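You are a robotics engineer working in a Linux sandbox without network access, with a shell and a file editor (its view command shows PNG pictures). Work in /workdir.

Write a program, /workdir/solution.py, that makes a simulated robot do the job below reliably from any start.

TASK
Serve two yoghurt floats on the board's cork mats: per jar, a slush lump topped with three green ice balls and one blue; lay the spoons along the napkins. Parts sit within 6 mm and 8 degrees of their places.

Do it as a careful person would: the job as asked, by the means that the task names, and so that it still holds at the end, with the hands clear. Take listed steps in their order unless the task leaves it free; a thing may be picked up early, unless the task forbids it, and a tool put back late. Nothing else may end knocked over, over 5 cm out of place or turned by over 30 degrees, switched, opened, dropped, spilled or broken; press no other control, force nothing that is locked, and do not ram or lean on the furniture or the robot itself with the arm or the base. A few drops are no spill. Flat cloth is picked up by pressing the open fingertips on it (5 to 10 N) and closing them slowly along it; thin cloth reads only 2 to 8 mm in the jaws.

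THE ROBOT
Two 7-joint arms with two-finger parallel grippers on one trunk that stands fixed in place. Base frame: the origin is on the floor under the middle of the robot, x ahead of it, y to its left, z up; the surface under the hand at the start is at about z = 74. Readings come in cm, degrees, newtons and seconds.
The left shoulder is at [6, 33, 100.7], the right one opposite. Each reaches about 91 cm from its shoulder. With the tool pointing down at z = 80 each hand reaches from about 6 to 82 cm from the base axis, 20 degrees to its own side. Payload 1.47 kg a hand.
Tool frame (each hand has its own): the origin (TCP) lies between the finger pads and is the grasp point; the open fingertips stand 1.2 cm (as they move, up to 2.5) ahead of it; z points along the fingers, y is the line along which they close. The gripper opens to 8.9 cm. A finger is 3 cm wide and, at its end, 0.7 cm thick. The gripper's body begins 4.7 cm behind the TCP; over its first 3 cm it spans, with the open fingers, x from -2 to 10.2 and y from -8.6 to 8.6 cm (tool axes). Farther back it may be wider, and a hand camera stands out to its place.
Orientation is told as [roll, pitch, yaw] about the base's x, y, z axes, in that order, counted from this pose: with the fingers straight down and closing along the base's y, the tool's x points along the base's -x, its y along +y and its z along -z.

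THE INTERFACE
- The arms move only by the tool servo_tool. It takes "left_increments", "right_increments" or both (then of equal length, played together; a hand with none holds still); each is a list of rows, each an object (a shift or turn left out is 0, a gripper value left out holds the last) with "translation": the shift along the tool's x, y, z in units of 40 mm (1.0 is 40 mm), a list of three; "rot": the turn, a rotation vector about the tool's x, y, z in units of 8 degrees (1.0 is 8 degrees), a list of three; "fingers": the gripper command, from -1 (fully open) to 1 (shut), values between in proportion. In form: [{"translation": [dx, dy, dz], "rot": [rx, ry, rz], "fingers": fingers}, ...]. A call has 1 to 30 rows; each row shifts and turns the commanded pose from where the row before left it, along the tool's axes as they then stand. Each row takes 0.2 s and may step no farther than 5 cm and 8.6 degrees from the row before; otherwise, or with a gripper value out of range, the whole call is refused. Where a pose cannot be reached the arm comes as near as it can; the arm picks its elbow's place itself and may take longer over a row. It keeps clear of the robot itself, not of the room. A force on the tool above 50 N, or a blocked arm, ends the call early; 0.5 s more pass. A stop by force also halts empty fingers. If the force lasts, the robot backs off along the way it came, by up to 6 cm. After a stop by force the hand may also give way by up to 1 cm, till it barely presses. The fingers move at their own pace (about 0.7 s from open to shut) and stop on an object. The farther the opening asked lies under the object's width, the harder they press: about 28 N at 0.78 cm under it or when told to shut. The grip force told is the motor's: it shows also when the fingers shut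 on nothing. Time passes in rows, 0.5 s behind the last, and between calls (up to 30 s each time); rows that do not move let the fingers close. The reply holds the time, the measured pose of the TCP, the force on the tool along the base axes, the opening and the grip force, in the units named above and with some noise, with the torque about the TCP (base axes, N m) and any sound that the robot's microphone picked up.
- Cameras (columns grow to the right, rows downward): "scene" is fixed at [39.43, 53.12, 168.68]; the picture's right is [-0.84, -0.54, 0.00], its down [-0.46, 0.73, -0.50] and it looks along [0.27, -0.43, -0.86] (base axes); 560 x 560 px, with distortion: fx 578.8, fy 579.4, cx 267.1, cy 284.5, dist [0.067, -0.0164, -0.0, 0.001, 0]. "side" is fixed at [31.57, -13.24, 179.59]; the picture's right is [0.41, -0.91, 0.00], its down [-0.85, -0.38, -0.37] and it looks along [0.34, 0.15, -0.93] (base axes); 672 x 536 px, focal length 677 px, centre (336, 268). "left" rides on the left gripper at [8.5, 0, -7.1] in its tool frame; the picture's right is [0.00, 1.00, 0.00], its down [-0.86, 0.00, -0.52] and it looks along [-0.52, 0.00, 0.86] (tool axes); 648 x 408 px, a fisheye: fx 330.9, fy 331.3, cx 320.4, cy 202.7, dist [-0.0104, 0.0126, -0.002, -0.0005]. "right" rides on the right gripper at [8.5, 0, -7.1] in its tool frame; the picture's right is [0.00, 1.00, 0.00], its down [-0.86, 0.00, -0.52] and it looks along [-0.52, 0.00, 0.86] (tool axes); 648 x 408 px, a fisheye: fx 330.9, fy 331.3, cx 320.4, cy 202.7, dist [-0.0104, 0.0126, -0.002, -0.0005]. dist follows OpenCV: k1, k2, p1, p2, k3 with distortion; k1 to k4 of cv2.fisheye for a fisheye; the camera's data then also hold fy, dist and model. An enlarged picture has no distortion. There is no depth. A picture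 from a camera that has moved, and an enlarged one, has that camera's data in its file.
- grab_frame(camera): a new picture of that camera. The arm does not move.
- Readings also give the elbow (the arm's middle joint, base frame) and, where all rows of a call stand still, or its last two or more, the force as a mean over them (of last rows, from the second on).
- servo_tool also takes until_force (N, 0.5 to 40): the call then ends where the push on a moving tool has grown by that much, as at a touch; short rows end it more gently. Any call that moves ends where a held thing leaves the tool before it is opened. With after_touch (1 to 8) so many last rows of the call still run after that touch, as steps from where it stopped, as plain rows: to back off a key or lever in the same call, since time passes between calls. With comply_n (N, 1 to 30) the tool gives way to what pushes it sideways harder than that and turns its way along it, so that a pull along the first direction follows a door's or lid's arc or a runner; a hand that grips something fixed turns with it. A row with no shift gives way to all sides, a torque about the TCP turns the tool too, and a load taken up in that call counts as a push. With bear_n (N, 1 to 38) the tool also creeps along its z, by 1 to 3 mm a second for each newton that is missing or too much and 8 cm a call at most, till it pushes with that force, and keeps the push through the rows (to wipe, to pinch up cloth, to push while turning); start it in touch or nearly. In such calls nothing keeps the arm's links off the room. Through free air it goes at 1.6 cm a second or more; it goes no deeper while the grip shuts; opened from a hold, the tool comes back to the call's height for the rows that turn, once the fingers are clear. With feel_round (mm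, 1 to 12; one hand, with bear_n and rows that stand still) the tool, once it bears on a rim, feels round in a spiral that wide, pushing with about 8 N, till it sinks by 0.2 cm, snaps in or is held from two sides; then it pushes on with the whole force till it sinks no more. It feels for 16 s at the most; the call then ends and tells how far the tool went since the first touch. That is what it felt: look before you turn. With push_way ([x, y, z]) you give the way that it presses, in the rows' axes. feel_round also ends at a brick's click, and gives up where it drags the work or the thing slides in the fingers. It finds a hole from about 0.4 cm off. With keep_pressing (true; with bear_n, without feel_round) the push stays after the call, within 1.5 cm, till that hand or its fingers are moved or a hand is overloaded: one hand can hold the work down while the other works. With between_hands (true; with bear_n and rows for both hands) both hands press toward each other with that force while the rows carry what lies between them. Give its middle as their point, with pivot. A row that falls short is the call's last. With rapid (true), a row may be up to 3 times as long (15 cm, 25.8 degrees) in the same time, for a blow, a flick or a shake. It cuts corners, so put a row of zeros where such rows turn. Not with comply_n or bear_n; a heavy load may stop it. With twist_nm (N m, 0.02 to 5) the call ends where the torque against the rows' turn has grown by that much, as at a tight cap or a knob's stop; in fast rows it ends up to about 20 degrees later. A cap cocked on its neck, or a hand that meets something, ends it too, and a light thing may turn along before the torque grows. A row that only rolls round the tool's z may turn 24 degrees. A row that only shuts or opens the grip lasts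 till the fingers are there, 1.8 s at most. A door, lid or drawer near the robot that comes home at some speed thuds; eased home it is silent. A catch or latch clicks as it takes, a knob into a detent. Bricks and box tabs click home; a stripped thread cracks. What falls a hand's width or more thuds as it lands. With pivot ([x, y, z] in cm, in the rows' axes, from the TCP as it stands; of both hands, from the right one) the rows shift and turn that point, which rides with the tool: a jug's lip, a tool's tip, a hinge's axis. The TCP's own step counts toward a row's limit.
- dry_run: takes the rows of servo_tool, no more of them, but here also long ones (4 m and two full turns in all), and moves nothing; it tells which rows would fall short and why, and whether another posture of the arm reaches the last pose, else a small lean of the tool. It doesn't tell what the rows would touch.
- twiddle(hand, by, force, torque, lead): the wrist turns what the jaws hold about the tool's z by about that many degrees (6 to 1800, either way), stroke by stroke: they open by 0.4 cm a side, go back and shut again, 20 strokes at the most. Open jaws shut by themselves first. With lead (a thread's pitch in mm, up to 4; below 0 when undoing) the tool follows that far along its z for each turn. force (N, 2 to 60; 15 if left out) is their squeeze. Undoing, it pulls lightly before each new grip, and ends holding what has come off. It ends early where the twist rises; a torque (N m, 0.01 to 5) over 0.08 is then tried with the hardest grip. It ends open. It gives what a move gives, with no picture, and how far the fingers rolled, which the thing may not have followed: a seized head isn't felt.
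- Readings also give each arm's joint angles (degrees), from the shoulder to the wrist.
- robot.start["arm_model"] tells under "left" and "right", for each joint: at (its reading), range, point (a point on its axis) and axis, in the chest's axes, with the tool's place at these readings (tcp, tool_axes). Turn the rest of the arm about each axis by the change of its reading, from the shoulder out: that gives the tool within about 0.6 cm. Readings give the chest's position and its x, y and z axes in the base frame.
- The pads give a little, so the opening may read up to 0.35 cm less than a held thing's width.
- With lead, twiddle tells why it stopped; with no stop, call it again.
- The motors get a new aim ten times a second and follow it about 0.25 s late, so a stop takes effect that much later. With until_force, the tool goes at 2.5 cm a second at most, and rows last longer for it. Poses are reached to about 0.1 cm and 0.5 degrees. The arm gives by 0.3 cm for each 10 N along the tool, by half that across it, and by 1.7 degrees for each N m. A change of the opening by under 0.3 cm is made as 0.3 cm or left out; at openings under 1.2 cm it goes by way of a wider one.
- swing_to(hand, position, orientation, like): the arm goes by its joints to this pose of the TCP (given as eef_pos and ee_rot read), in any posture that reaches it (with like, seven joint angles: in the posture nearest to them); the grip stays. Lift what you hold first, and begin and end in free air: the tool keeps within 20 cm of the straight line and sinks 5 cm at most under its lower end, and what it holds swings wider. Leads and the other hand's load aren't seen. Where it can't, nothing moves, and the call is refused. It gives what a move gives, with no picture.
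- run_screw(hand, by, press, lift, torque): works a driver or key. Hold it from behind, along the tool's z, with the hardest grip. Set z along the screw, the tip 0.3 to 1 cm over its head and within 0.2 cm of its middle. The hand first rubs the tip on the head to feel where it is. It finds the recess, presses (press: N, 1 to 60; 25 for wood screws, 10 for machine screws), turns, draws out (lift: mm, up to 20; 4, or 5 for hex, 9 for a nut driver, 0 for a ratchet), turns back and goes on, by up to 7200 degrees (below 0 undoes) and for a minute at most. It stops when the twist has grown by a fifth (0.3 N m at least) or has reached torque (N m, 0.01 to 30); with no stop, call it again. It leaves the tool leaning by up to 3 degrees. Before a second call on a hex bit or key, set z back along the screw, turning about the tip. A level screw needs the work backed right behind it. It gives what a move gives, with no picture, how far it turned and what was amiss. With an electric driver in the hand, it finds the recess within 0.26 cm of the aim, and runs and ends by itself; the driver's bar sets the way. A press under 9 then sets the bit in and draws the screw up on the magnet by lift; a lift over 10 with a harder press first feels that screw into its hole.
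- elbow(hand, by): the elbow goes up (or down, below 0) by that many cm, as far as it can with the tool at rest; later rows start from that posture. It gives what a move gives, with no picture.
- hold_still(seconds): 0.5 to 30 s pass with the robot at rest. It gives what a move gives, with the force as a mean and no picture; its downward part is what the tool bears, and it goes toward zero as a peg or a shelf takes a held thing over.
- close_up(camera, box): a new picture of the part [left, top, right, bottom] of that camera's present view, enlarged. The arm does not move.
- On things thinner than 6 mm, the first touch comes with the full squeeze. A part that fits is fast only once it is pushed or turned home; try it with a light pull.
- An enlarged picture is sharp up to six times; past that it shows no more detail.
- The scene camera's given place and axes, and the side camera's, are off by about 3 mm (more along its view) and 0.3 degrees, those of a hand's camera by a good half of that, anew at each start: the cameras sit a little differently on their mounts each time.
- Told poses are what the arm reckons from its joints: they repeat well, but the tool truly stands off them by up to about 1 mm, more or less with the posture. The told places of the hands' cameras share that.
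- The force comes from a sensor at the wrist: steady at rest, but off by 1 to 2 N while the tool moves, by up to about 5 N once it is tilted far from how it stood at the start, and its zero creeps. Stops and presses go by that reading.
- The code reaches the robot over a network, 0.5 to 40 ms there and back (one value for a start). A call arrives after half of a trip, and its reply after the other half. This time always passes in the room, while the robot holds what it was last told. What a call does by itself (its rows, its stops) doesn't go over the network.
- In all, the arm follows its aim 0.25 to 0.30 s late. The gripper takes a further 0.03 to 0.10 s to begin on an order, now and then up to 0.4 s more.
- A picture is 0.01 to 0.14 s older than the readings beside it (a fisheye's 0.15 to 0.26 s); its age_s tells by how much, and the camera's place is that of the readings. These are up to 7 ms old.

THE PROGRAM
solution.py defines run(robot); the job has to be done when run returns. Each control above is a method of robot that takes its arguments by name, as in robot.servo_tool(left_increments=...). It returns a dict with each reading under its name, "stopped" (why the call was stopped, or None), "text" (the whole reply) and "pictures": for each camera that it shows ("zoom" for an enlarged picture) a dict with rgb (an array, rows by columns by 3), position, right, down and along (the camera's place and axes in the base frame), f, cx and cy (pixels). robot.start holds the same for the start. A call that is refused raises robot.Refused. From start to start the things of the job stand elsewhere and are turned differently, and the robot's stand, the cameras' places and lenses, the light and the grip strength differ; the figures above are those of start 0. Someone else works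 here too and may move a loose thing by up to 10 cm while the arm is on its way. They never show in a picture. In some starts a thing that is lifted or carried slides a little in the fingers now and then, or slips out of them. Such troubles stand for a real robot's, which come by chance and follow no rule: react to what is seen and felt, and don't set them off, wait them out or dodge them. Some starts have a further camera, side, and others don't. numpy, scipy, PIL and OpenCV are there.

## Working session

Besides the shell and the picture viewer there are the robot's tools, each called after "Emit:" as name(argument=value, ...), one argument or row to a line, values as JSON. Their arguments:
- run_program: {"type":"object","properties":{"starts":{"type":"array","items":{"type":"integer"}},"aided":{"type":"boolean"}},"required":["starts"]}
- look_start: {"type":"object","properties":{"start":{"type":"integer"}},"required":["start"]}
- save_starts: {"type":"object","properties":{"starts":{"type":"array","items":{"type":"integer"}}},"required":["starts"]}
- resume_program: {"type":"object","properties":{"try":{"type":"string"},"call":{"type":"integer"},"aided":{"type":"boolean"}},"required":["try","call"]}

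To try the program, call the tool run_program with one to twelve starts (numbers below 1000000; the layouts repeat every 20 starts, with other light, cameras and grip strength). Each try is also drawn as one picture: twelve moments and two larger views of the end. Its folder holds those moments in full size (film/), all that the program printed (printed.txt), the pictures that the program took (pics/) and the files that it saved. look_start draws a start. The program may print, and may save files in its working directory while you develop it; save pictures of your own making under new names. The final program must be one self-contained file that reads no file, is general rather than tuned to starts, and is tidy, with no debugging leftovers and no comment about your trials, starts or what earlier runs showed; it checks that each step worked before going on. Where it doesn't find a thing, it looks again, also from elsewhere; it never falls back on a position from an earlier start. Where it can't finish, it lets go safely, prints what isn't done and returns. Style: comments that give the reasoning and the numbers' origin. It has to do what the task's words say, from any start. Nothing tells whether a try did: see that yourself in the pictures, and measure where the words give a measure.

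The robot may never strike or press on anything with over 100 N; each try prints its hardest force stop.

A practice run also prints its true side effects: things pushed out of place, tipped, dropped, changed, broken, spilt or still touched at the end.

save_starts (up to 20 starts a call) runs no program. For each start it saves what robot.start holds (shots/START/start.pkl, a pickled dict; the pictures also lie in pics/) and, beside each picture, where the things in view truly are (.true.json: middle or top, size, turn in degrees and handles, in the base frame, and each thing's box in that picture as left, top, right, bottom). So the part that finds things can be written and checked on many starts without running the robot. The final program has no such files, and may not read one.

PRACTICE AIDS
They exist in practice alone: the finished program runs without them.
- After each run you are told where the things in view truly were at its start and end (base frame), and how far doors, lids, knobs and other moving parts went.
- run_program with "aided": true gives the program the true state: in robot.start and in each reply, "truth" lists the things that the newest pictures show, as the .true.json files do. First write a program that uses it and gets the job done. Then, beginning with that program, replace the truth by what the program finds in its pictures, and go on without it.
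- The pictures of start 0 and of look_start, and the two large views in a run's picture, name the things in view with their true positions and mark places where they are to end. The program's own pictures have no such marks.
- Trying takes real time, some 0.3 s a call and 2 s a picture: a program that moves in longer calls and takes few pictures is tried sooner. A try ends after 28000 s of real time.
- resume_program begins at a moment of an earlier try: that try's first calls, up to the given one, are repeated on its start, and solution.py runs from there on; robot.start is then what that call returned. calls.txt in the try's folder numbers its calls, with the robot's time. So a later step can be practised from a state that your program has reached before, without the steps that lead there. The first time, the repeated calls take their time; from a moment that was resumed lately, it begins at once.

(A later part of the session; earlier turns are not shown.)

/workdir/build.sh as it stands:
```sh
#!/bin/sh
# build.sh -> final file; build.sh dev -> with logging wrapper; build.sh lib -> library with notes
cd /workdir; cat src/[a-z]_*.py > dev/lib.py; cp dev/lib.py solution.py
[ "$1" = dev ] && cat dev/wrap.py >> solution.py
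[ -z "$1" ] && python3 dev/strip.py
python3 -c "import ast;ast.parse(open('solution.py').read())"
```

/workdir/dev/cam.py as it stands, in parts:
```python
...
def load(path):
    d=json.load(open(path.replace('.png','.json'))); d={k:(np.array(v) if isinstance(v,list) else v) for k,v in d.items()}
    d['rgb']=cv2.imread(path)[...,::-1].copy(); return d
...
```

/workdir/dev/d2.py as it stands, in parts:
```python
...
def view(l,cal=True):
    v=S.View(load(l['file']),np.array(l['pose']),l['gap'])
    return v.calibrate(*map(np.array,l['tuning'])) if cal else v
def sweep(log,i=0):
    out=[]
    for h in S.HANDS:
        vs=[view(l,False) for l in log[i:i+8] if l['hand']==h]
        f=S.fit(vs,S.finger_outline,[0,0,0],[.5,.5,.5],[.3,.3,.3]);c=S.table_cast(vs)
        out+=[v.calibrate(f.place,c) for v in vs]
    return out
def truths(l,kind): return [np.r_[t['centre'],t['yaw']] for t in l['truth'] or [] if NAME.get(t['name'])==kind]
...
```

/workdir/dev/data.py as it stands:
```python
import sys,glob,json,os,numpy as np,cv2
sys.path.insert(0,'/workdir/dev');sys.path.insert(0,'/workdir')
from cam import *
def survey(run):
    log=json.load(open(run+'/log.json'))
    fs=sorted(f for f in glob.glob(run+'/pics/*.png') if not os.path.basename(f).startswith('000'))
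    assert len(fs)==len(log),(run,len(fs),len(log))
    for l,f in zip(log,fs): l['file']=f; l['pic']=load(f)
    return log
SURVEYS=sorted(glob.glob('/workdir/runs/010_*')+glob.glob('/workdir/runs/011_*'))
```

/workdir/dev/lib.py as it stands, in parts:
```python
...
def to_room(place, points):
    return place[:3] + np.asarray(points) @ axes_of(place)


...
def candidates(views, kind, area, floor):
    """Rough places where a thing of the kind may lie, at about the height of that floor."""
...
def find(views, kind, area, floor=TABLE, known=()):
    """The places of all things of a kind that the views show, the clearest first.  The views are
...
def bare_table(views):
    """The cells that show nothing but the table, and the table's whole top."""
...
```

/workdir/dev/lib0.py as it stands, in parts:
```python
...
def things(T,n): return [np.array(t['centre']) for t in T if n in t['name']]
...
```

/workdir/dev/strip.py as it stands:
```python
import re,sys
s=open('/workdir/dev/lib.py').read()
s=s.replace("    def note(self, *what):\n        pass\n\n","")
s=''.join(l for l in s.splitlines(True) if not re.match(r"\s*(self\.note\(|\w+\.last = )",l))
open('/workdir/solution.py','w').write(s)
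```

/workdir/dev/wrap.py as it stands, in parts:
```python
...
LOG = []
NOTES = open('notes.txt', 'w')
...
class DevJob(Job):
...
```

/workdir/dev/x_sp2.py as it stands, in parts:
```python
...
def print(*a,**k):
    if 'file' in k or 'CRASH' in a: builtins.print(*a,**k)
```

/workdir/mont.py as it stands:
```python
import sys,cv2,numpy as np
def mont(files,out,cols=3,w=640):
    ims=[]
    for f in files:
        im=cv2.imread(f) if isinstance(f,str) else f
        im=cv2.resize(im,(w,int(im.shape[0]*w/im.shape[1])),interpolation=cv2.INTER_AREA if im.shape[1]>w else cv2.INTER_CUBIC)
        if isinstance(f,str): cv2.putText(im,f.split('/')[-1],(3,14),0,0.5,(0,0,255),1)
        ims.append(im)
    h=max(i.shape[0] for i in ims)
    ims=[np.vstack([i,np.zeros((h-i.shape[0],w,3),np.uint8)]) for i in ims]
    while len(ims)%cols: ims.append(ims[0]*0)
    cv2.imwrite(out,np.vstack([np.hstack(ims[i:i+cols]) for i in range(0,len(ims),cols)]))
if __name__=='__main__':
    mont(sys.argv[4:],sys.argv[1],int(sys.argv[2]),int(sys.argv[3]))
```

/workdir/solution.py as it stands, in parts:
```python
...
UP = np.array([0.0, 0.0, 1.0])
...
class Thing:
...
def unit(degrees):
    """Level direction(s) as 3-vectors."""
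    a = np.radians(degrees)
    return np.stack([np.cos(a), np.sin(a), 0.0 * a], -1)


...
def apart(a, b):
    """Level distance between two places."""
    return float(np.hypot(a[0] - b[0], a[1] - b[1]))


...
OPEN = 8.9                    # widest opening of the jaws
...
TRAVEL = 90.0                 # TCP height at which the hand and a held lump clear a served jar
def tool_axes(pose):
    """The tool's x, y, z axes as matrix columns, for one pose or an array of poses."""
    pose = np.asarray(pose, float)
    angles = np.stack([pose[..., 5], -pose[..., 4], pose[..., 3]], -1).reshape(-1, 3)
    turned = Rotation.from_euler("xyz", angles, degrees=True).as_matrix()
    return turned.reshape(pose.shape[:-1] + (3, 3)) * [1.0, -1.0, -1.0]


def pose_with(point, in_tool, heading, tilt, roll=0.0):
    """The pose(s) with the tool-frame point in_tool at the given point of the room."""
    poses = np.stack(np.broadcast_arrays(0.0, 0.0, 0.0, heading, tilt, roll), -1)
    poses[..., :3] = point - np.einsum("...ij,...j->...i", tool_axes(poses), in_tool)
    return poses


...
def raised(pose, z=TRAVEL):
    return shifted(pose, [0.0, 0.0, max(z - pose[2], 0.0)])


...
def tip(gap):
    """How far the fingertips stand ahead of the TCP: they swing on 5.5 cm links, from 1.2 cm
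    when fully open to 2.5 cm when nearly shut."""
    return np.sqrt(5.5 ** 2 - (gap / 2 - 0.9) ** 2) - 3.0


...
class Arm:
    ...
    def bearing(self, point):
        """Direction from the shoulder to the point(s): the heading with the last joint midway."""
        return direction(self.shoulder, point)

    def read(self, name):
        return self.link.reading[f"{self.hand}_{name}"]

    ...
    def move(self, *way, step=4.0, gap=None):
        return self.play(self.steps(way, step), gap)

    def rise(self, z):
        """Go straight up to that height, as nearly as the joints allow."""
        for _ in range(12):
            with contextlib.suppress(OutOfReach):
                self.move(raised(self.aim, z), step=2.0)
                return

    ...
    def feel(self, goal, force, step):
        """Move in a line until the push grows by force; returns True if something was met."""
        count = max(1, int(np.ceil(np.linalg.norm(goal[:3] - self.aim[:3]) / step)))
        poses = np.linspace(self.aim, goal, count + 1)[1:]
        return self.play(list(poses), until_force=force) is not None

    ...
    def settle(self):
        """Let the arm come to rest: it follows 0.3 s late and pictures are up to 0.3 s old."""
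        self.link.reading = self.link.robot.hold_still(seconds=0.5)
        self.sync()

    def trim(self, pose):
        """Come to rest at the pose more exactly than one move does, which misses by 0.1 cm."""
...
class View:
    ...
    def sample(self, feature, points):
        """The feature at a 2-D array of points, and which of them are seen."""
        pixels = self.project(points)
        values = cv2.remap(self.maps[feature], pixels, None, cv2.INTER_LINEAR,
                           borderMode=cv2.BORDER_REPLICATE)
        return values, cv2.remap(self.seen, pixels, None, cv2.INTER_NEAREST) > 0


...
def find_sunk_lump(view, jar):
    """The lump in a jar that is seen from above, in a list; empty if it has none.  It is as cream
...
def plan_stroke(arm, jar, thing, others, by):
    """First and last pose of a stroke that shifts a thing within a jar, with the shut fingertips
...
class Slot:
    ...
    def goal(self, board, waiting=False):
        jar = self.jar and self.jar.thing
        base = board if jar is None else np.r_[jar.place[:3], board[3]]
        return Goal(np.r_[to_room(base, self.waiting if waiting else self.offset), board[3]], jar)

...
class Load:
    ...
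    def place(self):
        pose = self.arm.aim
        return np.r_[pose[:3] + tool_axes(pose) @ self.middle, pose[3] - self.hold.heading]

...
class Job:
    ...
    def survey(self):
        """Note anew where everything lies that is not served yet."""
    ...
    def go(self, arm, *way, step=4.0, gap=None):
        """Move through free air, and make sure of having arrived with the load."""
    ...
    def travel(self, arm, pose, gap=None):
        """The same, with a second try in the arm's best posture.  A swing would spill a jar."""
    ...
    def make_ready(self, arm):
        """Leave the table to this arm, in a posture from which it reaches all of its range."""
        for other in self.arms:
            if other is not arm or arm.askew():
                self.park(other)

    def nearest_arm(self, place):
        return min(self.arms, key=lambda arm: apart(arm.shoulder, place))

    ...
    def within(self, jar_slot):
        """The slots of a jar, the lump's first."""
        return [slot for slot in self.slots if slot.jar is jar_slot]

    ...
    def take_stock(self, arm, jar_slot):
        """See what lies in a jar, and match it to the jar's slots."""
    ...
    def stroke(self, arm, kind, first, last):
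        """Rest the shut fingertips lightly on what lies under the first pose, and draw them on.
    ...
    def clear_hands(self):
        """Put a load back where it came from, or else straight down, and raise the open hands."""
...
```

```bash
cd /workdir; cat > dev/x_flip.py <<'E'

def truth_lump(j, jar):
    d = j.robot.grab_frame(camera="scene")
    t = [t for t in d['truth'] if t['name'] == 'slush lump' and apart(t['centre'], jar.place) < 3]
    g = [t for t in d['truth'] if t['name'] == 'glass jar' and apart(t['centre'], jar.place) < 3]
    return (t[0], g[0]) if t and g else (None, None)

def run(robot):
    j = DevJob(robot)
    try:
        j.clear_hands(); j.survey()
        for slot in j.slots[:2]:
            jar = slot.thing
            t, g = truth_lump(j, jar)
            print(t)
            if not t or t['tilt'] < 150: continue
            arm = j.nearest_arm(jar.place); j.make_ready(arm); j.take_stock(arm, slot)
            ls = j.within(slot)[0]
            heading = arm.bearing(jar.place)
            side = np.sign(unit(heading + 90) @ (ls.thing.place - jar.place)[:3])
            way = side * unit(heading + 90)
            for _ in range(3):
                by = jar.place[:3] + 0.7 * way - ls.thing.place[:3]; by[2] = 0
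                print('by', by)
                if np.linalg.norm(by) < 0.25: break
                j.stroke(arm, 'lump', *plan_stroke(arm, jar, ls.thing, set(), by)); j.take_stock(arm, slot)
            lump = ls.thing
            ahead = (lump.place - jar.place)[:3] @ way
            # heading+90 is tool -y or +y ?
            ty = tool_axes(np.r_[0, 0, 0, heading, 0, 0])[:, 1]
            s = -np.sign(ty @ way)
            edge = np.array([0, s * OPEN / 2, tip(OPEN)])
            def P(a, h): return pose_with(jar.place[:3] + a * way + h * UP + (lump.place[:3] - jar.place[:3] - ahead * way) * [1, 1, 0], edge, heading, 0.0)
            a0 = ahead - 1.9
            j.travel(arm, raised(P(a0, 2.5)), OPEN); j.go(arm, P(a0, 5.5), step=2.0); arm.trim(P(a0, 5.5))
            for a, h in ((a0, 2.0), (a0, 1.2), (a0, 0.9), (a0 + .1, .6), (a0 + .3, 0.3), (a0 + .5, 0.0), (a0 + .7, -0.3), (a0 + 1.0, -0.5), (a0 + 1.4, -0.5), (a0 + 1.8, -0.5), (a0 + 1.0, 0.5), (a0 + .3, 1.5), (a0, 3), (a0, 5.5)):
                met = arm.feel(P(a, h), 4.0, 0.1); arm.settle()
                t, g = truth_lump(j, jar)
                d = (np.array(t['centre']) - g['centre']) if t else None
                print(f'{a:.2f} {h} {met}', np.round(arm.read('contact_force'), 1), t and (t['tilt'], round(d @ way, 2), round(d[2], 2), g['centre']))
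                if met: break
            arm.rise(TRAVEL); j.take_stock(arm, slot)
    except Exception:
        traceback.print_exc(file=NOTES); print('CRASH', traceback.format_exc()[-400:])
    json.dump(LOG, open('log.json', 'w'))
E
./build.sh dev; cat dev/x_flip.py >> solution.py
```

```text
(no output)
```

Emit:
resume_program(
  try="061_start2009",
  call=186,
  aided=true,
)

```text
start 2009: the program ran to its end; ended at 298 s after 27 calls; force stops 0; side effects: none; picture: runs/073_start2009/film.png
truly, at the start (base frame, cm): serving board middle [61.5, -1.6, 74.9], turned -97.0 degrees; glass jar middle [82.7, 17.2, 78.6], turned 86.0 degrees; slush lump middle [56.2, 30.4, 75.7], turned -125.0 degrees; float spoon middle [71.4, -26.4, 76.1], turned -87.0 degrees; green ice ball middle [39.4, -9.7, 75.2], turned -155.0 degrees; green ice ball middle [50.0, -44.8, 75.2], turned -50.0 degrees; green ice ball middle [31.0, -21.4, 75.2], turned 159.0 degrees; blue ice ball middle [49.7, 7.0, 75.2], turned -97.0 degrees; glass jar middle [84.1, 31.7, 78.6], turned 138.0 degrees; slush lump middle [51.7, 23.9, 75.7], turned -125.0 degrees; float spoon middle [71.6, -31.6, 76.1], turned -87.0 degrees; green ice ball middle [44.7, -18.5, 75.2], turned -91.0 degrees; green ice ball middle [76.0, -19.0, 75.2], turned 168.0 degrees; green ice ball middle [59.7, -43.2, 75.2], turned -35.0 degrees; blue ice ball middle [45.7, -34.8, 75.2], turned -89.0 degrees; ice ball mould middle [55.5, -29.0, 74.4], turned -90.0 degrees
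truly, at the end (base frame, cm): serving board middle [61.5, -1.6, 74.9], turned -97.0 degrees; glass jar middle [60.9, -6.7, 79.8], turned 71.0 degrees; slush lump middle [62.8, 9.5, 79.9], turned -153.0 degrees; float spoon middle [71.4, -26.4, 76.1], turned -87.0 degrees; green ice ball middle [39.4, -9.7, 75.2], turned -155.0 degrees; green ice ball middle [50.0, -44.8, 75.2], turned -50.0 degrees; green ice ball middle [31.0, -21.4, 75.2], turned 159.0 degrees; blue ice ball middle [49.7, 7.0, 75.2], turned -97.0 degrees; glass jar middle [62.8, 9.2, 79.8], turned 108.0 degrees; slush lump middle [60.4, -7.5, 79.9], turned 88.0 degrees; float spoon middle [71.6, -31.6, 76.1], turned -87.0 degrees; green ice ball middle [44.7, -18.5, 75.2], turned -91.0 degrees; green ice ball middle [76.0, -19.0, 75.2], turned 168.0 degrees; green ice ball middle [59.7, -43.2, 75.2], turned -35.0 degrees; blue ice ball middle [45.7, -34.8, 75.2], turned -89.0 degrees; ice ball mould middle [55.5, -29.0, 74.4], turned -90.0 degrees
CRASH :
  File "solution.py", line 2195, in run
    t, g = truth_lump(j, jar)
           ~~~~~~~~~~^^^^^^^^
  File "solution.py", line 2185, in truth_lump
    t = [t for t in d['truth'] if t['name'] == 'slush lump' and apart(t['centre'], jar.place) < 3]
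                                                                                   ^^^^^^^^^
AttributeError: 'NoneType' object has no attribute 'place'
```

```bash
cd /workdir; cat runs/073_start2009/notes.txt | head -5; python3 - <<'E'
import json
l=json.load(open('/workdir/runs/073_start2009/log.json'));print(len(l))
E
cd dev; cat > /tmp/t.py <<'E'
import sys;sys.path.insert(0,'/workdir/dev')
from d2 import *
log=json.load(open('/workdir/runs/073_start2009/log.json'))
fs=sorted(glob.glob('/workdir/runs/073_start2009/pics/*.png'));print([os.path.basename(f) for f in fs])
fs=[f for f in fs if 'left' in f or 'right' in f][-8:]
for l,f in zip(log,fs): l['file']=f
vs=sweep(log);bare,area=S.bare_table(vs)
print(S.find(vs,'jar',area)); print(S.candidates(vs,'jar',area,S.TABLE)[:6])
E
python3 /tmp/t.py
```

```text
[0 t260] clear 8.88 8.88 
[8 t289] survey [ 61.52  -1.63  75.71 263.5 ] [2, 0, 6, 2, 2]
Traceback (most recent call last):
  File "solution.py", line 2195, in run
    t, g = truth_lump(j, jar)
8
['218_left.png', '225_left.png', '227_right.png', '231_left.png', '233_right.png', '236_left.png', '239_right.png', '242_right.png', '246_left.png', '247_scene.png']
[array([60.63, -6.49, 78.62,  0.  ]), array([84.02,  7.2 , 78.6 ,  0.  ]), array([61.98,  8.89, 78.67,  0.  ])]
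[array([60.5, -6.5, 78.6,  0. ]), array([59.75, 32.75, 78.6 ,  0.  ]), array([62.5,  9. , 78.6,  0. ]), array([ 60.  , -12.75,  78.6 ,   0.  ]), array([ 59.5 , -35.75,  78.6 ,   0.  ]), array([ 66. , -19.5,  78.6,   0. ])]
```

```bash
cd /workdir; python3 - <<'E'
f='dev/x_flip.py';s=open(f).read()
s=s.replace("""        for slot in j.slots[:2]:
            jar = slot.thing
""","""        j.room.things = [t for t in j.room.things if t.kind != 'jar']
        for slot in j.slots[:2]:
            slot.thing = Thing('jar', slot.goal(j.room.board).place, True); j.room.things.append(slot.thing)
        j.room.clutter = getattr(j.room, 'clutter', None)
        for slot in j.slots[:2]:
            jar = slot.thing
""")
open(f,'w').write(s)
E
./build.sh dev; cat dev/x_flip.py >> solution.py; sed -n 1,110p src/e_plan.py
```

```text
# ---------------------------------------------------------------------------------------------
# What stands on the table, and the choice of hand, hold and way.

ABOVE_RIM = 0.2               # the fingers don't fit into a jar with a load: they stop this high


@dataclass
class Jaws:
    """Openings for one kind of thing.  Ice and slush dent when they are squeezed by more than
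    about 0.2 cm, however little force the motor tells, so they are held by opening alone."""
    wide: float               # on the way down to it
    asked: float              # to hold it
    holding: tuple            # what the opening reads with it in the grip
    loose: float              # to let it go


JAWS = {"jar": Jaws(OPEN, 0.0, (6.7, 8.6), OPEN), "lump": Jaws(6.6, 4.52, (4.6, 5.2), 6.6),
        "green": Jaws(4.0, 2.25, (2.0, 2.6), 3.0), "spoon": Jaws(2.6, 0.0, (0.5, 1.4), 2.2)}
JAWS["blue"] = JAWS["green"]


@dataclass
class Goal:
    place: np.ndarray
    jar: Thing = None         # the jar that the thing goes into, if any


@dataclass
class Hold:
    """How the hand stands to a thing."""
    middle: np.ndarray        # the thing's middle in the tool frame
    heading: float            # for a spoon, counted from the spoon's yaw
    tilt: float
    roll: float
    cost: float
    family: tuple             # a thing taken by one hold can be put down by any of its family


def holds(kind):
    """The holds for a kind of thing.  Tilting adds reach, about 4 cm for each 10 degrees."""
    end = tip(np.mean(JAWS[kind].holding))
    found = []

    def add(on_thing, in_tool, headings, tilt, roll, cost, family):
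        axes = tool_axes([0.0, 0.0, 0.0, headings[0], tilt, roll])
        middle = np.array(in_tool) - np.array(on_thing) @ axes
        found.extend(Hold(middle, heading, tilt, roll, cost, family) for heading in headings)

    for tilt in np.arange(-24.0, 49.0, 8.0) if kind == "spoon" else np.arange(0.0, 41.0, 8.0):
        sin, cos = np.sin(np.radians(tilt)), np.cos(np.radians(tilt))
        cost = (tilt / 24.0) ** 2
        if kind == "jar":
            # As near the belly as the rim allows: there is room for 5.55 cm behind the tips.
            below_rim = min(5.1, (5.55 - 3.33 * sin) / cos)
            add((0, 0, HALF[kind] - below_rim), (0, 0, end), HEADINGS, tilt, 0.0, 2 * cost, tilt)
        elif kind == "lump":
            # As high as is safe (its side ends 0.8 above its middle), so that it hangs well into
            # the jar's mouth: the farther it falls, the more it bounces.
            add((0, 0, 0.45), (-PAD * sin, 0, end), HEADINGS, tilt, 0.0, 2 * cost, tilt)
        elif kind in BALLS:
            # The pads' lowest corners go 0.95 below its middle, or less if it lies in a hollow.
            for low, extra in ((0.95, 0.0), (0.55, 1.5)):
                depth = min(0.8, (low - PAD * (1.0 - sin) * sin) / cos)
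                if depth > 0.3:
                    add((0, 0, 0), (-PAD * sin, 0, end - depth), HEADINGS, tilt, 0.0,
                        cost + extra, None)
        else:
            # By the handle, the pads' lowest corners 0.2 above its underside.  Beside a jar the
            # gripper is too wide, so it has to stand or lean toward one end of the spoon.
            for v, end_on, roll in itertools.product(GRIPS, (90.0, 270.0), np.arange(-10, 11, 5.0)):
                # Tilt and roll together turn the closing line, which has to be square to it.
                skew = direction(np.zeros(2), tool_axes([0.0, 0.0, 0.0, 90.0, tilt, roll])[:, 1])
                add((0, v, PAD * abs(sin) - 0.3 + 0.01 * abs(roll)), (0, 0, end), [end_on - skew],
                    tilt, roll, 0.5 * cost + 0.15 * abs(roll) + 0.3 * abs(v - MID_HANDLE),
                    (v, end_on, tilt, roll))
    return found


class Room:
    """What is known to stand on the table."""

    def __init__(self):
        self.things = []
        self.board = self.rest = self.card = None
        self.area = None          # the map's cells in which things can lie
        self.clutter = np.full(MAP_X.shape, 99.0)         # each cell's distance from other things
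        self.blur = 0.0           # of the poses' scores, so that what failed is tried otherwise
        self.chance = np.random.default_rng(0)

    def loose(self, kind):
        return [thing for thing in self.things if thing.kind == kind and not thing.served]

    def map_clutter(self, bare):
        """Whatever is neither bare table nor known is the dish or the mould."""
        taken = ~bare & self.area & (over_box(self.board, BOARD, level(TABLE)) > 1.5)
        if self.rest is not None:
            taken &= over_box(self.rest, REST, level(TABLE)) > 1.0
        for thing in self.things:
            # Seen from the side, a thing also hides some of the table beside it.
            distance = thing.beside(level(TABLE)) - {"jar": 3.5, "lump": 1.5}.get(thing.kind, 1.0)
            if thing.kind == "jar" or taken[(distance > 0.0) & (distance < 0.8)].mean() < 0.5:
                taken &= distance > 0.0
        taken = ndimage.binary_opening(ndimage.binary_closing(taken, iterations=4), np.ones((6, 6)))
        taken = ndimage.binary_closing(taken, iterations=9)       # across a spoon that lies on it
        self.clutter = CELL * (ndimage.distance_transform_edt(~taken) - 1.0)

    def ground(self, points):
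        """The height of the table under the point(s), or of the flat thing that stands there."""
```

Emit:
resume_program(
  try="061_start2009",
  call=186,
  aided=true,
)

```text
start 2009: the program ran to its end; ended at 362 s after 69 calls; force stops 0; side effects: none; picture: runs/074_start2009/film.png
truly, at the start (base frame, cm): serving board middle [61.5, -1.6, 74.9], turned -97.0 degrees; glass jar middle [82.7, 17.2, 78.6], turned 86.0 degrees; slush lump middle [56.2, 30.4, 75.7], turned -125.0 degrees; float spoon middle [71.4, -26.4, 76.1], turned -87.0 degrees; green ice ball middle [39.4, -9.7, 75.2], turned -155.0 degrees; green ice ball middle [50.0, -44.8, 75.2], turned -50.0 degrees; green ice ball middle [31.0, -21.4, 75.2], turned 159.0 degrees; blue ice ball middle [49.7, 7.0, 75.2], turned -97.0 degrees; glass jar middle [84.1, 31.7, 78.6], turned 138.0 degrees; slush lump middle [51.7, 23.9, 75.7], turned -125.0 degrees; float spoon middle [71.6, -31.6, 76.1], turned -87.0 degrees; green ice ball middle [44.7, -18.5, 75.2], turned -91.0 degrees; green ice ball middle [76.0, -19.0, 75.2], turned 168.0 degrees; green ice ball middle [59.7, -43.2, 75.2], turned -35.0 degrees; blue ice ball middle [45.7, -34.8, 75.2], turned -89.0 degrees; ice ball mould middle [55.5, -29.0, 74.4], turned -90.0 degrees
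truly, at the end (base frame, cm): serving board middle [61.5, -1.6, 74.9], turned -97.0 degrees; glass jar middle [60.9, -6.7, 79.8], turned 71.0 degrees; slush lump middle [62.8, 9.5, 79.9], turned -153.0 degrees; float spoon middle [71.4, -26.4, 76.1], turned -87.0 degrees; green ice ball middle [39.4, -9.7, 75.2], turned -155.0 degrees; green ice ball middle [50.0, -44.8, 75.2], turned -50.0 degrees; green ice ball middle [31.0, -21.4, 75.2], turned 159.0 degrees; blue ice ball middle [49.7, 7.0, 75.2], turned -97.0 degrees; glass jar middle [62.8, 9.2, 79.8], turned 108.0 degrees; slush lump middle [61.3, -7.6, 79.9], turned 87.0 degrees; float spoon middle [71.6, -31.6, 76.1], turned -87.0 degrees; green ice ball middle [44.7, -18.5, 75.2], turned -91.0 degrees; green ice ball middle [76.0, -19.0, 75.2], turned 168.0 degrees; green ice ball middle [59.7, -43.2, 75.2], turned -35.0 degrees; blue ice ball middle [45.7, -34.8, 75.2], turned -89.0 degrees; ice ball mould middle [55.5, -29.0, 74.4], turned -90.0 degrees
{'name': 'slush lump', 'centre': [62.8, 9.5, 79.9], 'size': [5.0, 4.9, 2.6], 'yaw': -153.0, 'tilt': 0, 'foot_top_z': [78.6, 81.2]}
{'name': 'slush lump', 'centre': [60.4, -7.5, 79.9], 'size': [5.0, 4.9, 2.6], 'yaw': 88.0, 'tilt': 180, 'foot_top_z': [78.6, 81.2]}
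by [0.86 0.19 0.  ]
by [0.11 0.   0.  ]
-1.24 2.0 False [-0.3  0.1 -0.2] (180, np.float64(0.63), np.float64(0.1), [60.9, -6.7, 79.8])
-1.24 1.2 False [0.1 0.3 0.4] (180, np.float64(0.67), np.float64(0.1), [60.9, -6.7, 79.8])
-1.24 0.9 False [0.  0.4 0. ] (180, np.float64(0.98), np.float64(0.1), [60.9, -6.7, 79.8])
-1.14 0.6 True [-0.7  1.1  0.5] (180, np.float64(0.98), np.float64(0.1), [60.9, -6.7, 79.8])
```

```bash
cd /workdir; python3 - <<'E'
f='dev/x_flip.py';s=open(f).read()
s=s.replace("0.7 * way","0.95 * way").replace("edge, heading, 0.0)","edge, heading, 0.0, ROLL)")
a=s.index("            a0 = ahead - 1.9");b=s.index("            arm.rise(TRAVEL); j.take")
s=s[:a]+"""            ROLL = max((-16.0, 16.0), key=lambda r: -tool_axes([0, 0, 0, heading, 0, r])[:, 2] @ way)
            R0 = 1.35
            a0 = ahead - R0
            j.travel(arm, raised(P(a0, 2.5)), OPEN); j.go(arm, P(a0, 5.5), step=2.0); arm.trim(P(a0, 5.5))
            arm.feel(P(a0, 1.9), 2.5, 0.2); arm.trim(P(a0, 1.9))
            met = arm.feel(P(a0, 0.8), 1.5, 0.07)
            h0 = 1.4 + arm.aim[2] - P(a0, 1.4)[2] - 0.15
            print('touch', met, h0)
            e = 1.58 - R0
            def arc(t):
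                t = np.radians(t)
                return -0.9 * t + e * np.cos(t) - 1.7 * np.sin(t) - e, e * np.sin(t) + 1.7 * np.cos(t) - 1.7
            path = [(a0 + arc(t)[0], h0 + arc(t)[1]) for t in (0, 10, 20, 30, 40)]
            a1 = path[-1][0]
            path += [(a1 + da, h0 + arc(t)[1]) for da, t in ((0, 50), (0.1, 60), (.3, 70), (.5, 80), (.8, 90), (1.3, 90))]
            path += [(a1 + .6, 1.0), (a1 + .6, 3), (a1 + 1.2, 5.5)]
            for a, h in path:
                met = arm.feel(P(a, h), 4.0, 0.1); arm.settle()
                t, g = truth_lump(j, jar)
                d = (np.array(t['centre']) - g['centre']) if t else None
                print(f'{a:.2f} {h:.2f} {met}', np.round(arm.read('contact_force'), 1), t and (t['tilt'], float(round(d @ way, 2)), float(round(d[2], 2)), g['centre'][:2]))
                if met and h < h0 - 0.05: break
            arm.move(P(0.0, 5.5), step=0.5)
"""+s[b:]
s=s.replace("            print(t)\n","")
open(f,'w').write(s)
E
./build.sh dev; cat dev/x_flip.py >> solution.py
```

```text
(no output)
```

Emit:
resume_program(
  try="061_start2009",
  call=186,
  aided=true,
)

```text
start 2009: the program ran to its end; ended at 381 s after 92 calls; force stops 0; side effects: none; picture: runs/075_start2009/film.png
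truly, at the start (base frame, cm): serving board middle [61.5, -1.6, 74.9], turned -97.0 degrees; glass jar middle [82.7, 17.2, 78.6], turned 86.0 degrees; slush lump middle [56.2, 30.4, 75.7], turned -125.0 degrees; float spoon middle [71.4, -26.4, 76.1], turned -87.0 degrees; green ice ball middle [39.4, -9.7, 75.2], turned -155.0 degrees; green ice ball middle [50.0, -44.8, 75.2], turned -50.0 degrees; green ice ball middle [31.0, -21.4, 75.2], turned 159.0 degrees; blue ice ball middle [49.7, 7.0, 75.2], turned -97.0 degrees; glass jar middle [84.1, 31.7, 78.6], turned 138.0 degrees; slush lump middle [51.7, 23.9, 75.7], turned -125.0 degrees; float spoon middle [71.6, -31.6, 76.1], turned -87.0 degrees; green ice ball middle [44.7, -18.5, 75.2], turned -91.0 degrees; green ice ball middle [76.0, -19.0, 75.2], turned 168.0 degrees; green ice ball middle [59.7, -43.2, 75.2], turned -35.0 degrees; blue ice ball middle [45.7, -34.8, 75.2], turned -89.0 degrees; ice ball mould middle [55.5, -29.0, 74.4], turned -90.0 degrees
truly, at the end (base frame, cm): serving board middle [61.5, -1.5, 74.9], turned -97.0 degrees; glass jar middle [60.9, -6.6, 79.8], turned 71.0 degrees; slush lump middle [62.8, 9.5, 79.9], turned -153.0 degrees; float spoon middle [71.4, -26.4, 76.1], turned -87.0 degrees; green ice ball middle [39.4, -9.7, 75.2], turned -155.0 degrees; green ice ball middle [50.0, -44.8, 75.2], turned -50.0 degrees; green ice ball middle [31.0, -21.4, 75.2], turned 159.0 degrees; blue ice ball middle [49.7, 7.0, 75.2], turned -97.0 degrees; glass jar middle [62.8, 9.2, 79.8], turned 108.0 degrees; slush lump middle [60.6, -6.5, 79.9], turned 89.0 degrees; float spoon middle [71.6, -31.6, 76.1], turned -87.0 degrees; green ice ball middle [44.7, -18.5, 75.2],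 turned -91.0 degrees; green ice ball middle [76.0, -19.0, 75.2], turned 168.0 degrees; green ice ball middle [59.7, -43.2, 75.2], turned -35.0 degrees; blue ice ball middle [45.7, -34.8, 75.2], turned -89.0 degrees; ice ball mould middle [55.5, -29.0, 74.4], turned -90.0 degrees
by [ 0.97 -0.04  0.  ]
by [0.14 0.02 0.  ]
touch True 1.1599714826308003
-0.44 1.16 False [0.5 0.1 2.3] (180, 0.85, 0.1, [60.9, -6.7])
-0.90 1.17 False [ 0.  -0.2  3.1] (180, 0.76, 0.1, [60.9, -6.7])
-1.35 1.14 False [ 0.4 -0.3  3.4] (180, 0.81, 0.1, [60.9, -6.6])
-1.79 1.05 False [-0.3 -0.7  3.9] (180, 0.63, 0.1, [60.9, -6.6])
-2.22 0.91 False [ 0.3 -0.8  5.9] (176, 0.4, 0.2, [60.9, -6.6])
-2.22 0.73 True [ 0.6 -0.3  2.2] (180, -0.18, 0.1, [60.9, -6.6])
```

```bash
cd /workdir/runs/075_start2009; ls pics | grep png | tr '\n' ' '; cat notes.txt | tail -8; python3 - <<'E'
import cv2,glob,json,numpy as np
fs=sorted(glob.glob('pics/*scene.png'))[-6:]
ims=[]
for f in fs:
    j=json.load(open(f[:-4]+'.json'));q=np.array([j['right'],j['down'],j['along']])@(np.array([60.9,-6.7,83])-j['position'])
    c=(q[:2]/q[2]*j['f']+[j['cx'],j['cy']]).astype(int);im=cv2.imread(f)
    ims.append(cv2.resize(im[c[1]-55:c[1]+45,c[0]-50:c[0]+50],(400,400),interpolation=cv2.INTER_CUBIC))
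cv2.imwrite('/tmp/a.png',np.vstack([np.hstack(ims[:3]),np.hstack(ims[3:])]))
E
```

```text
219_left.png 226_left.png 228_right.png 232_left.png 234_right.png 237_left.png 240_right.png 243_right.png 247_left.png 248_scene.png 249_scene.png 253_right.png 273_right.png 296_scene.png 299_scene.png 302_scene.png 305_scene.png 308_scene.png 311_scene.png 316_right.png [8 t289] survey [ 61.51  -1.64  75.71 263.52] [2, 0, 6, 2, 2]
[9 t305] rim [-0.06 -0.04] 0.98 1.0
[9 t305] stock [-0.56 -0.82] off 0.99 []
[9 t324] stroke True [55.67  0.    0.  ] [ 0.97 -0.04  0.  ] -0.07
[10 t332] rim [0.05 0.07] 0.98 1.0
[10 t332] stock [ 0.27 -0.88] off 0.92 []
[11 t381] rim [-0.04  0.03] 1.0 1.0
[11 t381] stock [-0.3   0.15] off 0.33 []
```

View /tmp/a.png

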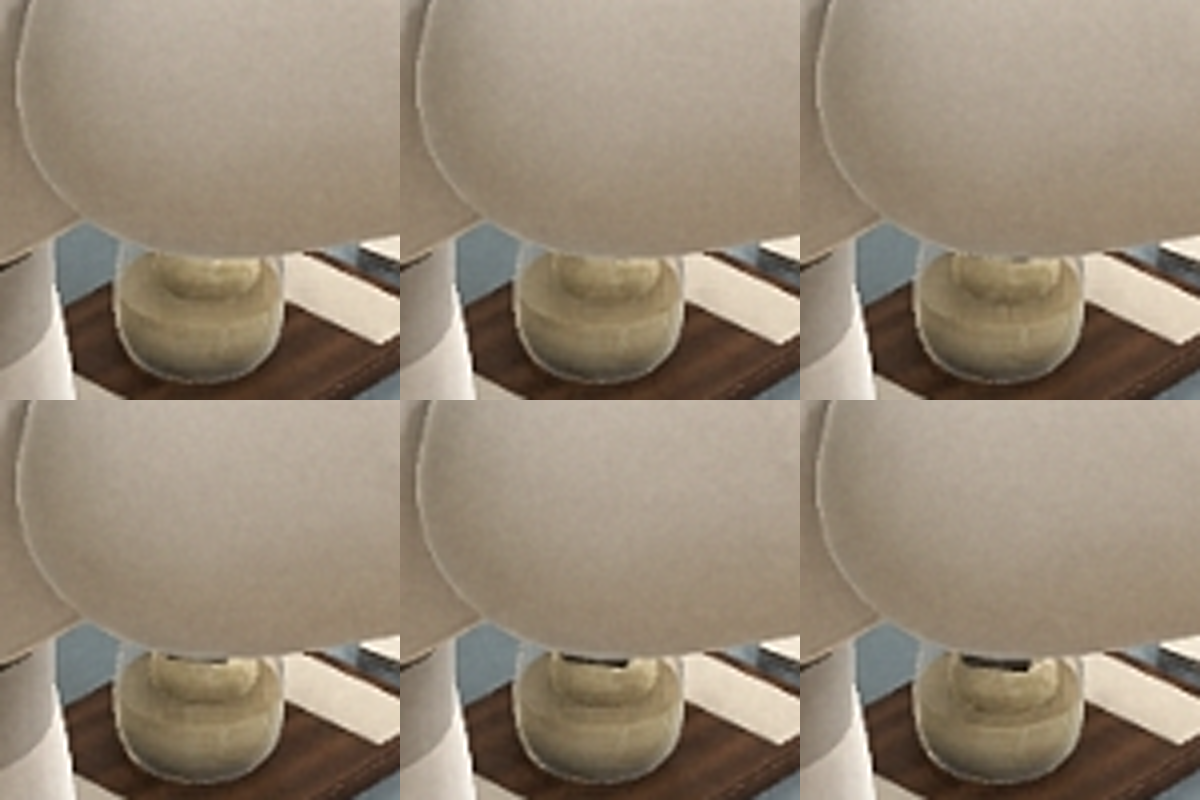

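```bash
cd /workdir; python3 - <<'E'
f='dev/x_flip.py';s=open(f).read()
s=s.replace("s = -np.sign(ty @ way)","s = np.sign(ty @ way)").replace("[0, s * OPEN / 2, tip(OPEN)]","[0, s * (OPEN / 2 + 0.75), tip(OPEN)]").replace("(-16.0, 16.0)","(-8.0, 8.0)")
open(f,'w').write(s)
E
./build.sh dev; cat dev/x_flip.py >> solution.py
```

```text
(no output)
```

Emit:
resume_program(
  try="061_start2009",
  call=186,
  aided=true,
)

```text
start 2009: the program ran to its end; ended at 380 s after 92 calls; force stops 0; side effects: none; picture: runs/076_start2009/film.png
truly, at the start (base frame, cm): serving board middle [61.5, -1.6, 74.9], turned -97.0 degrees; glass jar middle [82.7, 17.2, 78.6], turned 86.0 degrees; slush lump middle [56.2, 30.4, 75.7], turned -125.0 degrees; float spoon middle [71.4, -26.4, 76.1], turned -87.0 degrees; green ice ball middle [39.4, -9.7, 75.2], turned -155.0 degrees; green ice ball middle [50.0, -44.8, 75.2], turned -50.0 degrees; green ice ball middle [31.0, -21.4, 75.2], turned 159.0 degrees; blue ice ball middle [49.7, 7.0, 75.2], turned -97.0 degrees; glass jar middle [84.1, 31.7, 78.6], turned 138.0 degrees; slush lump middle [51.7, 23.9, 75.7], turned -125.0 degrees; float spoon middle [71.6, -31.6, 76.1], turned -87.0 degrees; green ice ball middle [44.7, -18.5, 75.2], turned -91.0 degrees; green ice ball middle [76.0, -19.0, 75.2], turned 168.0 degrees; green ice ball middle [59.7, -43.2, 75.2], turned -35.0 degrees; blue ice ball middle [45.7, -34.8, 75.2], turned -89.0 degrees; ice ball mould middle [55.5, -29.0, 74.4], turned -90.0 degrees
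truly, at the end (base frame, cm): serving board middle [61.5, -1.6, 74.9], turned -97.0 degrees; glass jar middle [60.9, -6.6, 79.8], turned 71.0 degrees; slush lump middle [62.8, 9.5, 79.9], turned -153.0 degrees; float spoon middle [71.4, -26.4, 76.1], turned -87.0 degrees; green ice ball middle [39.4, -9.7, 75.2], turned -155.0 degrees; green ice ball middle [50.0, -44.8, 75.2], turned -50.0 degrees; green ice ball middle [31.0, -21.4, 75.2], turned 159.0 degrees; blue ice ball middle [49.7, 7.0, 75.2], turned -97.0 degrees; glass jar middle [62.8, 9.2, 79.8], turned 108.0 degrees; slush lump middle [61.0, -7.2, 79.9], turned 86.0 degrees; float spoon middle [71.6, -31.6, 76.1], turned -87.0 degrees; green ice ball middle [44.7, -18.5, 75.2], turned -91.0 degrees; green ice ball middle [76.0, -19.0, 75.2], turned 168.0 degrees; green ice ball middle [59.7, -43.2, 75.2], turned -35.0 degrees; blue ice ball middle [45.7, -34.8, 75.2], turned -89.0 degrees; ice ball mould middle [55.5, -29.0, 74.4], turned -90.0 degrees
by [ 0.97 -0.03  0.  ]
by [0.16 0.04 0.  ]
touch True 1.1944224799100085
-0.43 1.19 False [0.4 0.7 1.8] (180, 0.94, 0.1, [60.9, -6.7])
-0.88 1.21 True [-0.4 -0.3  2.8] (180, 0.85, 0.1, [60.9, -6.7])
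-1.34 1.17 False [-0.1  0.1  2.4] (156, 0.09, 0.9, [60.9, -6.7])
-1.78 1.08 False [-0.3  0.4  2.3] (148, -0.18, 1.1, [60.9, -6.7])
-2.20 0.94 False [0.2 0.1 3.7] (146, -0.27, 1.1, [60.9, -6.7])
-2.20 0.76 False [ 0.3 -0.2  5.9] (146, -0.18, 1.1, [60.9, -6.6])
-2.10 0.54 False [ 0.  -1.3  8.9] (146, -0.18, 1.1, [60.9, -6.6])
-1.90 0.29 True [0.  0.3 0.1] (180, 0.58, 0.1, [60.9, -6.6])
```

```bash
cd /workdir; cp dev/solution_072.py solution.py; cd dev; cat > flipf4.py <<'E'
from d2 import *
import pickle
from scipy import ndimage as N
d=pickle.load(open('/tmp/flip2.pkl','rb'))
# more flipped samples from the resumed tries
for run in ('074','075','076'):
    log=json.load(open(f'/workdir/runs/{run}_start2009/log.json'))
    fs=[f for f in sorted(glob.glob(f'/workdir/runs/{run}_start2009/pics/*.png')) if 'scene' not in f][1:]
    for l,f in list(zip(log,fs))[8:]:
        l['file']=f;v=view(l);jar=np.array([60.9,-6.7,79.8,0]);p=S.find_sunk_lump(v,jar)[0].place
        d.append(dict(l=l,p=p,tilt=180,run=run,i=0))
y=np.array([x['tilt']>20 for x in d])
def feats(x):
    v=view(x['l']);v.maps['B']=np.float32(v.rgb[...,2]/150);p=x['p']
    a=np.arange(-1.5,1.51,.05)
    L=np.log(v.sample('B',p[:3]+np.stack(np.broadcast_arrays(a[:,None],a,1.3),-1))[0]+.05)
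    f1=(N.gaussian_filter(L,3)-N.gaussian_filter(L,10))[np.hypot(a[:,None],a)<1.2].std()
    out=[f1]
    for lo,hi in((-45,-5),(-40,10),(-45,45),(-60,-5)):
        pts=p[:3]+1.3*S.UP+np.arange(1.35,2.2,.1)[:,None,None]*S.unit(np.arange(210+lo,210+hi+1,2.5))
        pr=np.log(v.sample('B',pts)[0]+.05).mean(1).reshape(3,3).mean(1)
        out.append(pr[0]-2*pr[1]+pr[2])
    return out
F=np.array([feats(x) for x in d]);np.set_printoptions(precision=3)
print(y.sum(),(~y).sum())
for k in range(F.shape[1]): print(k,np.percentile(F[y,k],[0,50,100]),np.percentile(F[~y,k],[0,1,5,50,95,99,100]))
for k in range(1,F.shape[1]):
  for w in(.03,.05,.08):
    g=F[:,0]-w*F[:,k];print(k,w,'%.4f %.4f'%(g[y].max(),g[~y].min()),'d %.1f'%((g[~y].mean()-g[y].mean())/(g[y].std()+g[~y].std())))
g=F[:,0];print('%.4f %.4f'%(g[y].max(),g[~y].min()),(g[~y].mean()-g[y].mean())/(g[y].std()+g[~y].std()))
pickle.dump([{k:x[k] for k in('l','p','tilt','run','i')} for x in d],open('/tmp/flip3.pkl','wb'))
E
python3 flipf4.py
```

```text
22 412
0 [0.018 0.021 0.022] [0.025 0.027 0.028 0.033 0.039 0.042 0.043]
1 [-0.005  0.113  0.167] [-0.208 -0.191 -0.156 -0.065  0.1    0.127  0.153]
2 [0.012 0.113 0.137] [-0.154 -0.123 -0.108 -0.029  0.082  0.103  0.111]
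3 [0.067 0.128 0.146] [-0.094 -0.074 -0.056  0.007  0.072  0.093  0.119]
4 [0.023 0.104 0.148] [-0.2   -0.18  -0.16  -0.062  0.081  0.105  0.131]
1 0.03 0.0219 0.0234 d 2.7
1 0.05 0.0220 0.0217 d 2.4
1 0.08 0.0222 0.0190 d 2.1
2 0.03 0.0215 0.0228 d 2.7
2 0.05 0.0211 0.0210 d 2.6
2 0.08 0.0206 0.0182 d 2.4
3 0.03 0.0199 0.0240 d 3.2
3 0.05 0.0184 0.0230 d 3.3
3 0.08 0.0163 0.0214 d 3.2
4 0.03 0.0211 0.0240 d 3.1
4 0.05 0.0206 0.0227 d 2.9
4 0.08 0.0199 0.0206 d 2.5
0.0220 0.0252 2.702931
```

```bash
cd /workdir/dev; cat > /tmp/t.py <<'E'
import sys;sys.path.insert(0,'/workdir/dev')
from d2 import *
rows=[]
for f in sorted(glob.glob('/workdir/runs/0[4-7]*/log.json')):
    log=json.load(open(f))
    if not log or not isinstance(log[0],dict) or 'slots' not in log[0] or not log[-1].get('truth'): continue
    bs=[truths(l,'board')[0] for l in log if truths(l,'board')]
    if not bs: continue
    b=bs[-1]
    for u in S.MATS:
        g=S.to_room(b,[u,0,0]);seq=[]
        for i,l in enumerate(log):
            lu=[t for t in l['truth'] or [] if t['name']=='slush lump' and S.apart(t['centre'],g)<1.6 and t['centre'][2]<80.2 and t['centre'][2]>79.5]
            n=sum('ice ball' in t['name'] and S.apart(t['centre'],g)<2.6 and t['centre'][2]<83 for t in l['truth'] or [] if t['name']!='ice ball mould')
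            if lu: seq.append((i,n,np.array(lu[0]['centre'][:2])-g[:2],lu[0]['tilt']))
        a=[s for s in seq if s[1]==0];z=[s for s in seq if s[1]==4]
        if a and z:
            first=[s for s in seq if s[1]>0][0][0];a=[s for s in a if s[0]<first][-1]
            rows.append((np.hypot(*a[2]),np.hypot(*z[-1][2]),np.hypot(*(z[-1][2]-a[2])),f.split('/')[-2],u,a[3]))
r=np.array([x[:3] for x in rows]);print(len(r));print(np.percentile(r,[50,90,95,99,100],axis=0).T)
for x in sorted(rows,key=lambda x:-x[1])[:8]: print(np.round(x[:3],2),x[3:])
for x in sorted(rows,key=lambda x:-x[2])[:6]: print(np.round(x[:3],2),x[3:])
E
python3 /tmp/t.py
```

```text
94
[[0.14 0.28 0.31 1.16 1.19]
 [0.15 0.29 0.35 0.97 1.02]
 [0.1  0.22 0.26 1.14 1.2 ]]
[0.1  1.02 0.95] ('044_start484', 5.0, 180)
[1.19 0.96 1.14] ('046_start937', 5.0, 180)
[0.12 0.95 0.92] ('046_start910', -11.0, 180)
[0.16 0.48 0.32] ('044_start611', -11.0, 180)
[0.34 0.41 0.1 ] ('044_start169', 5.0, 0)
[0.3  0.33 0.1 ] ('070_start2019', 5.0, 0)
[0.27 0.31 0.14] ('060_start1142', 5.0, 0)
[0.3 0.3 0. ] ('044_start547', -11.0, 0)
[1.16 0.06 1.2 ] ('046_start937', -11.0, 0)
[1.19 0.96 1.14] ('046_start937', 5.0, 180)
[0.1  1.02 0.95] ('044_start484', 5.0, 180)
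[0.12 0.95 0.92] ('046_start910', -11.0, 180)
[0.16 0.48 0.32] ('044_start611', -11.0, 180)
[0.22 0.2  0.22] ('070_start2014', -11.0, 0)
```

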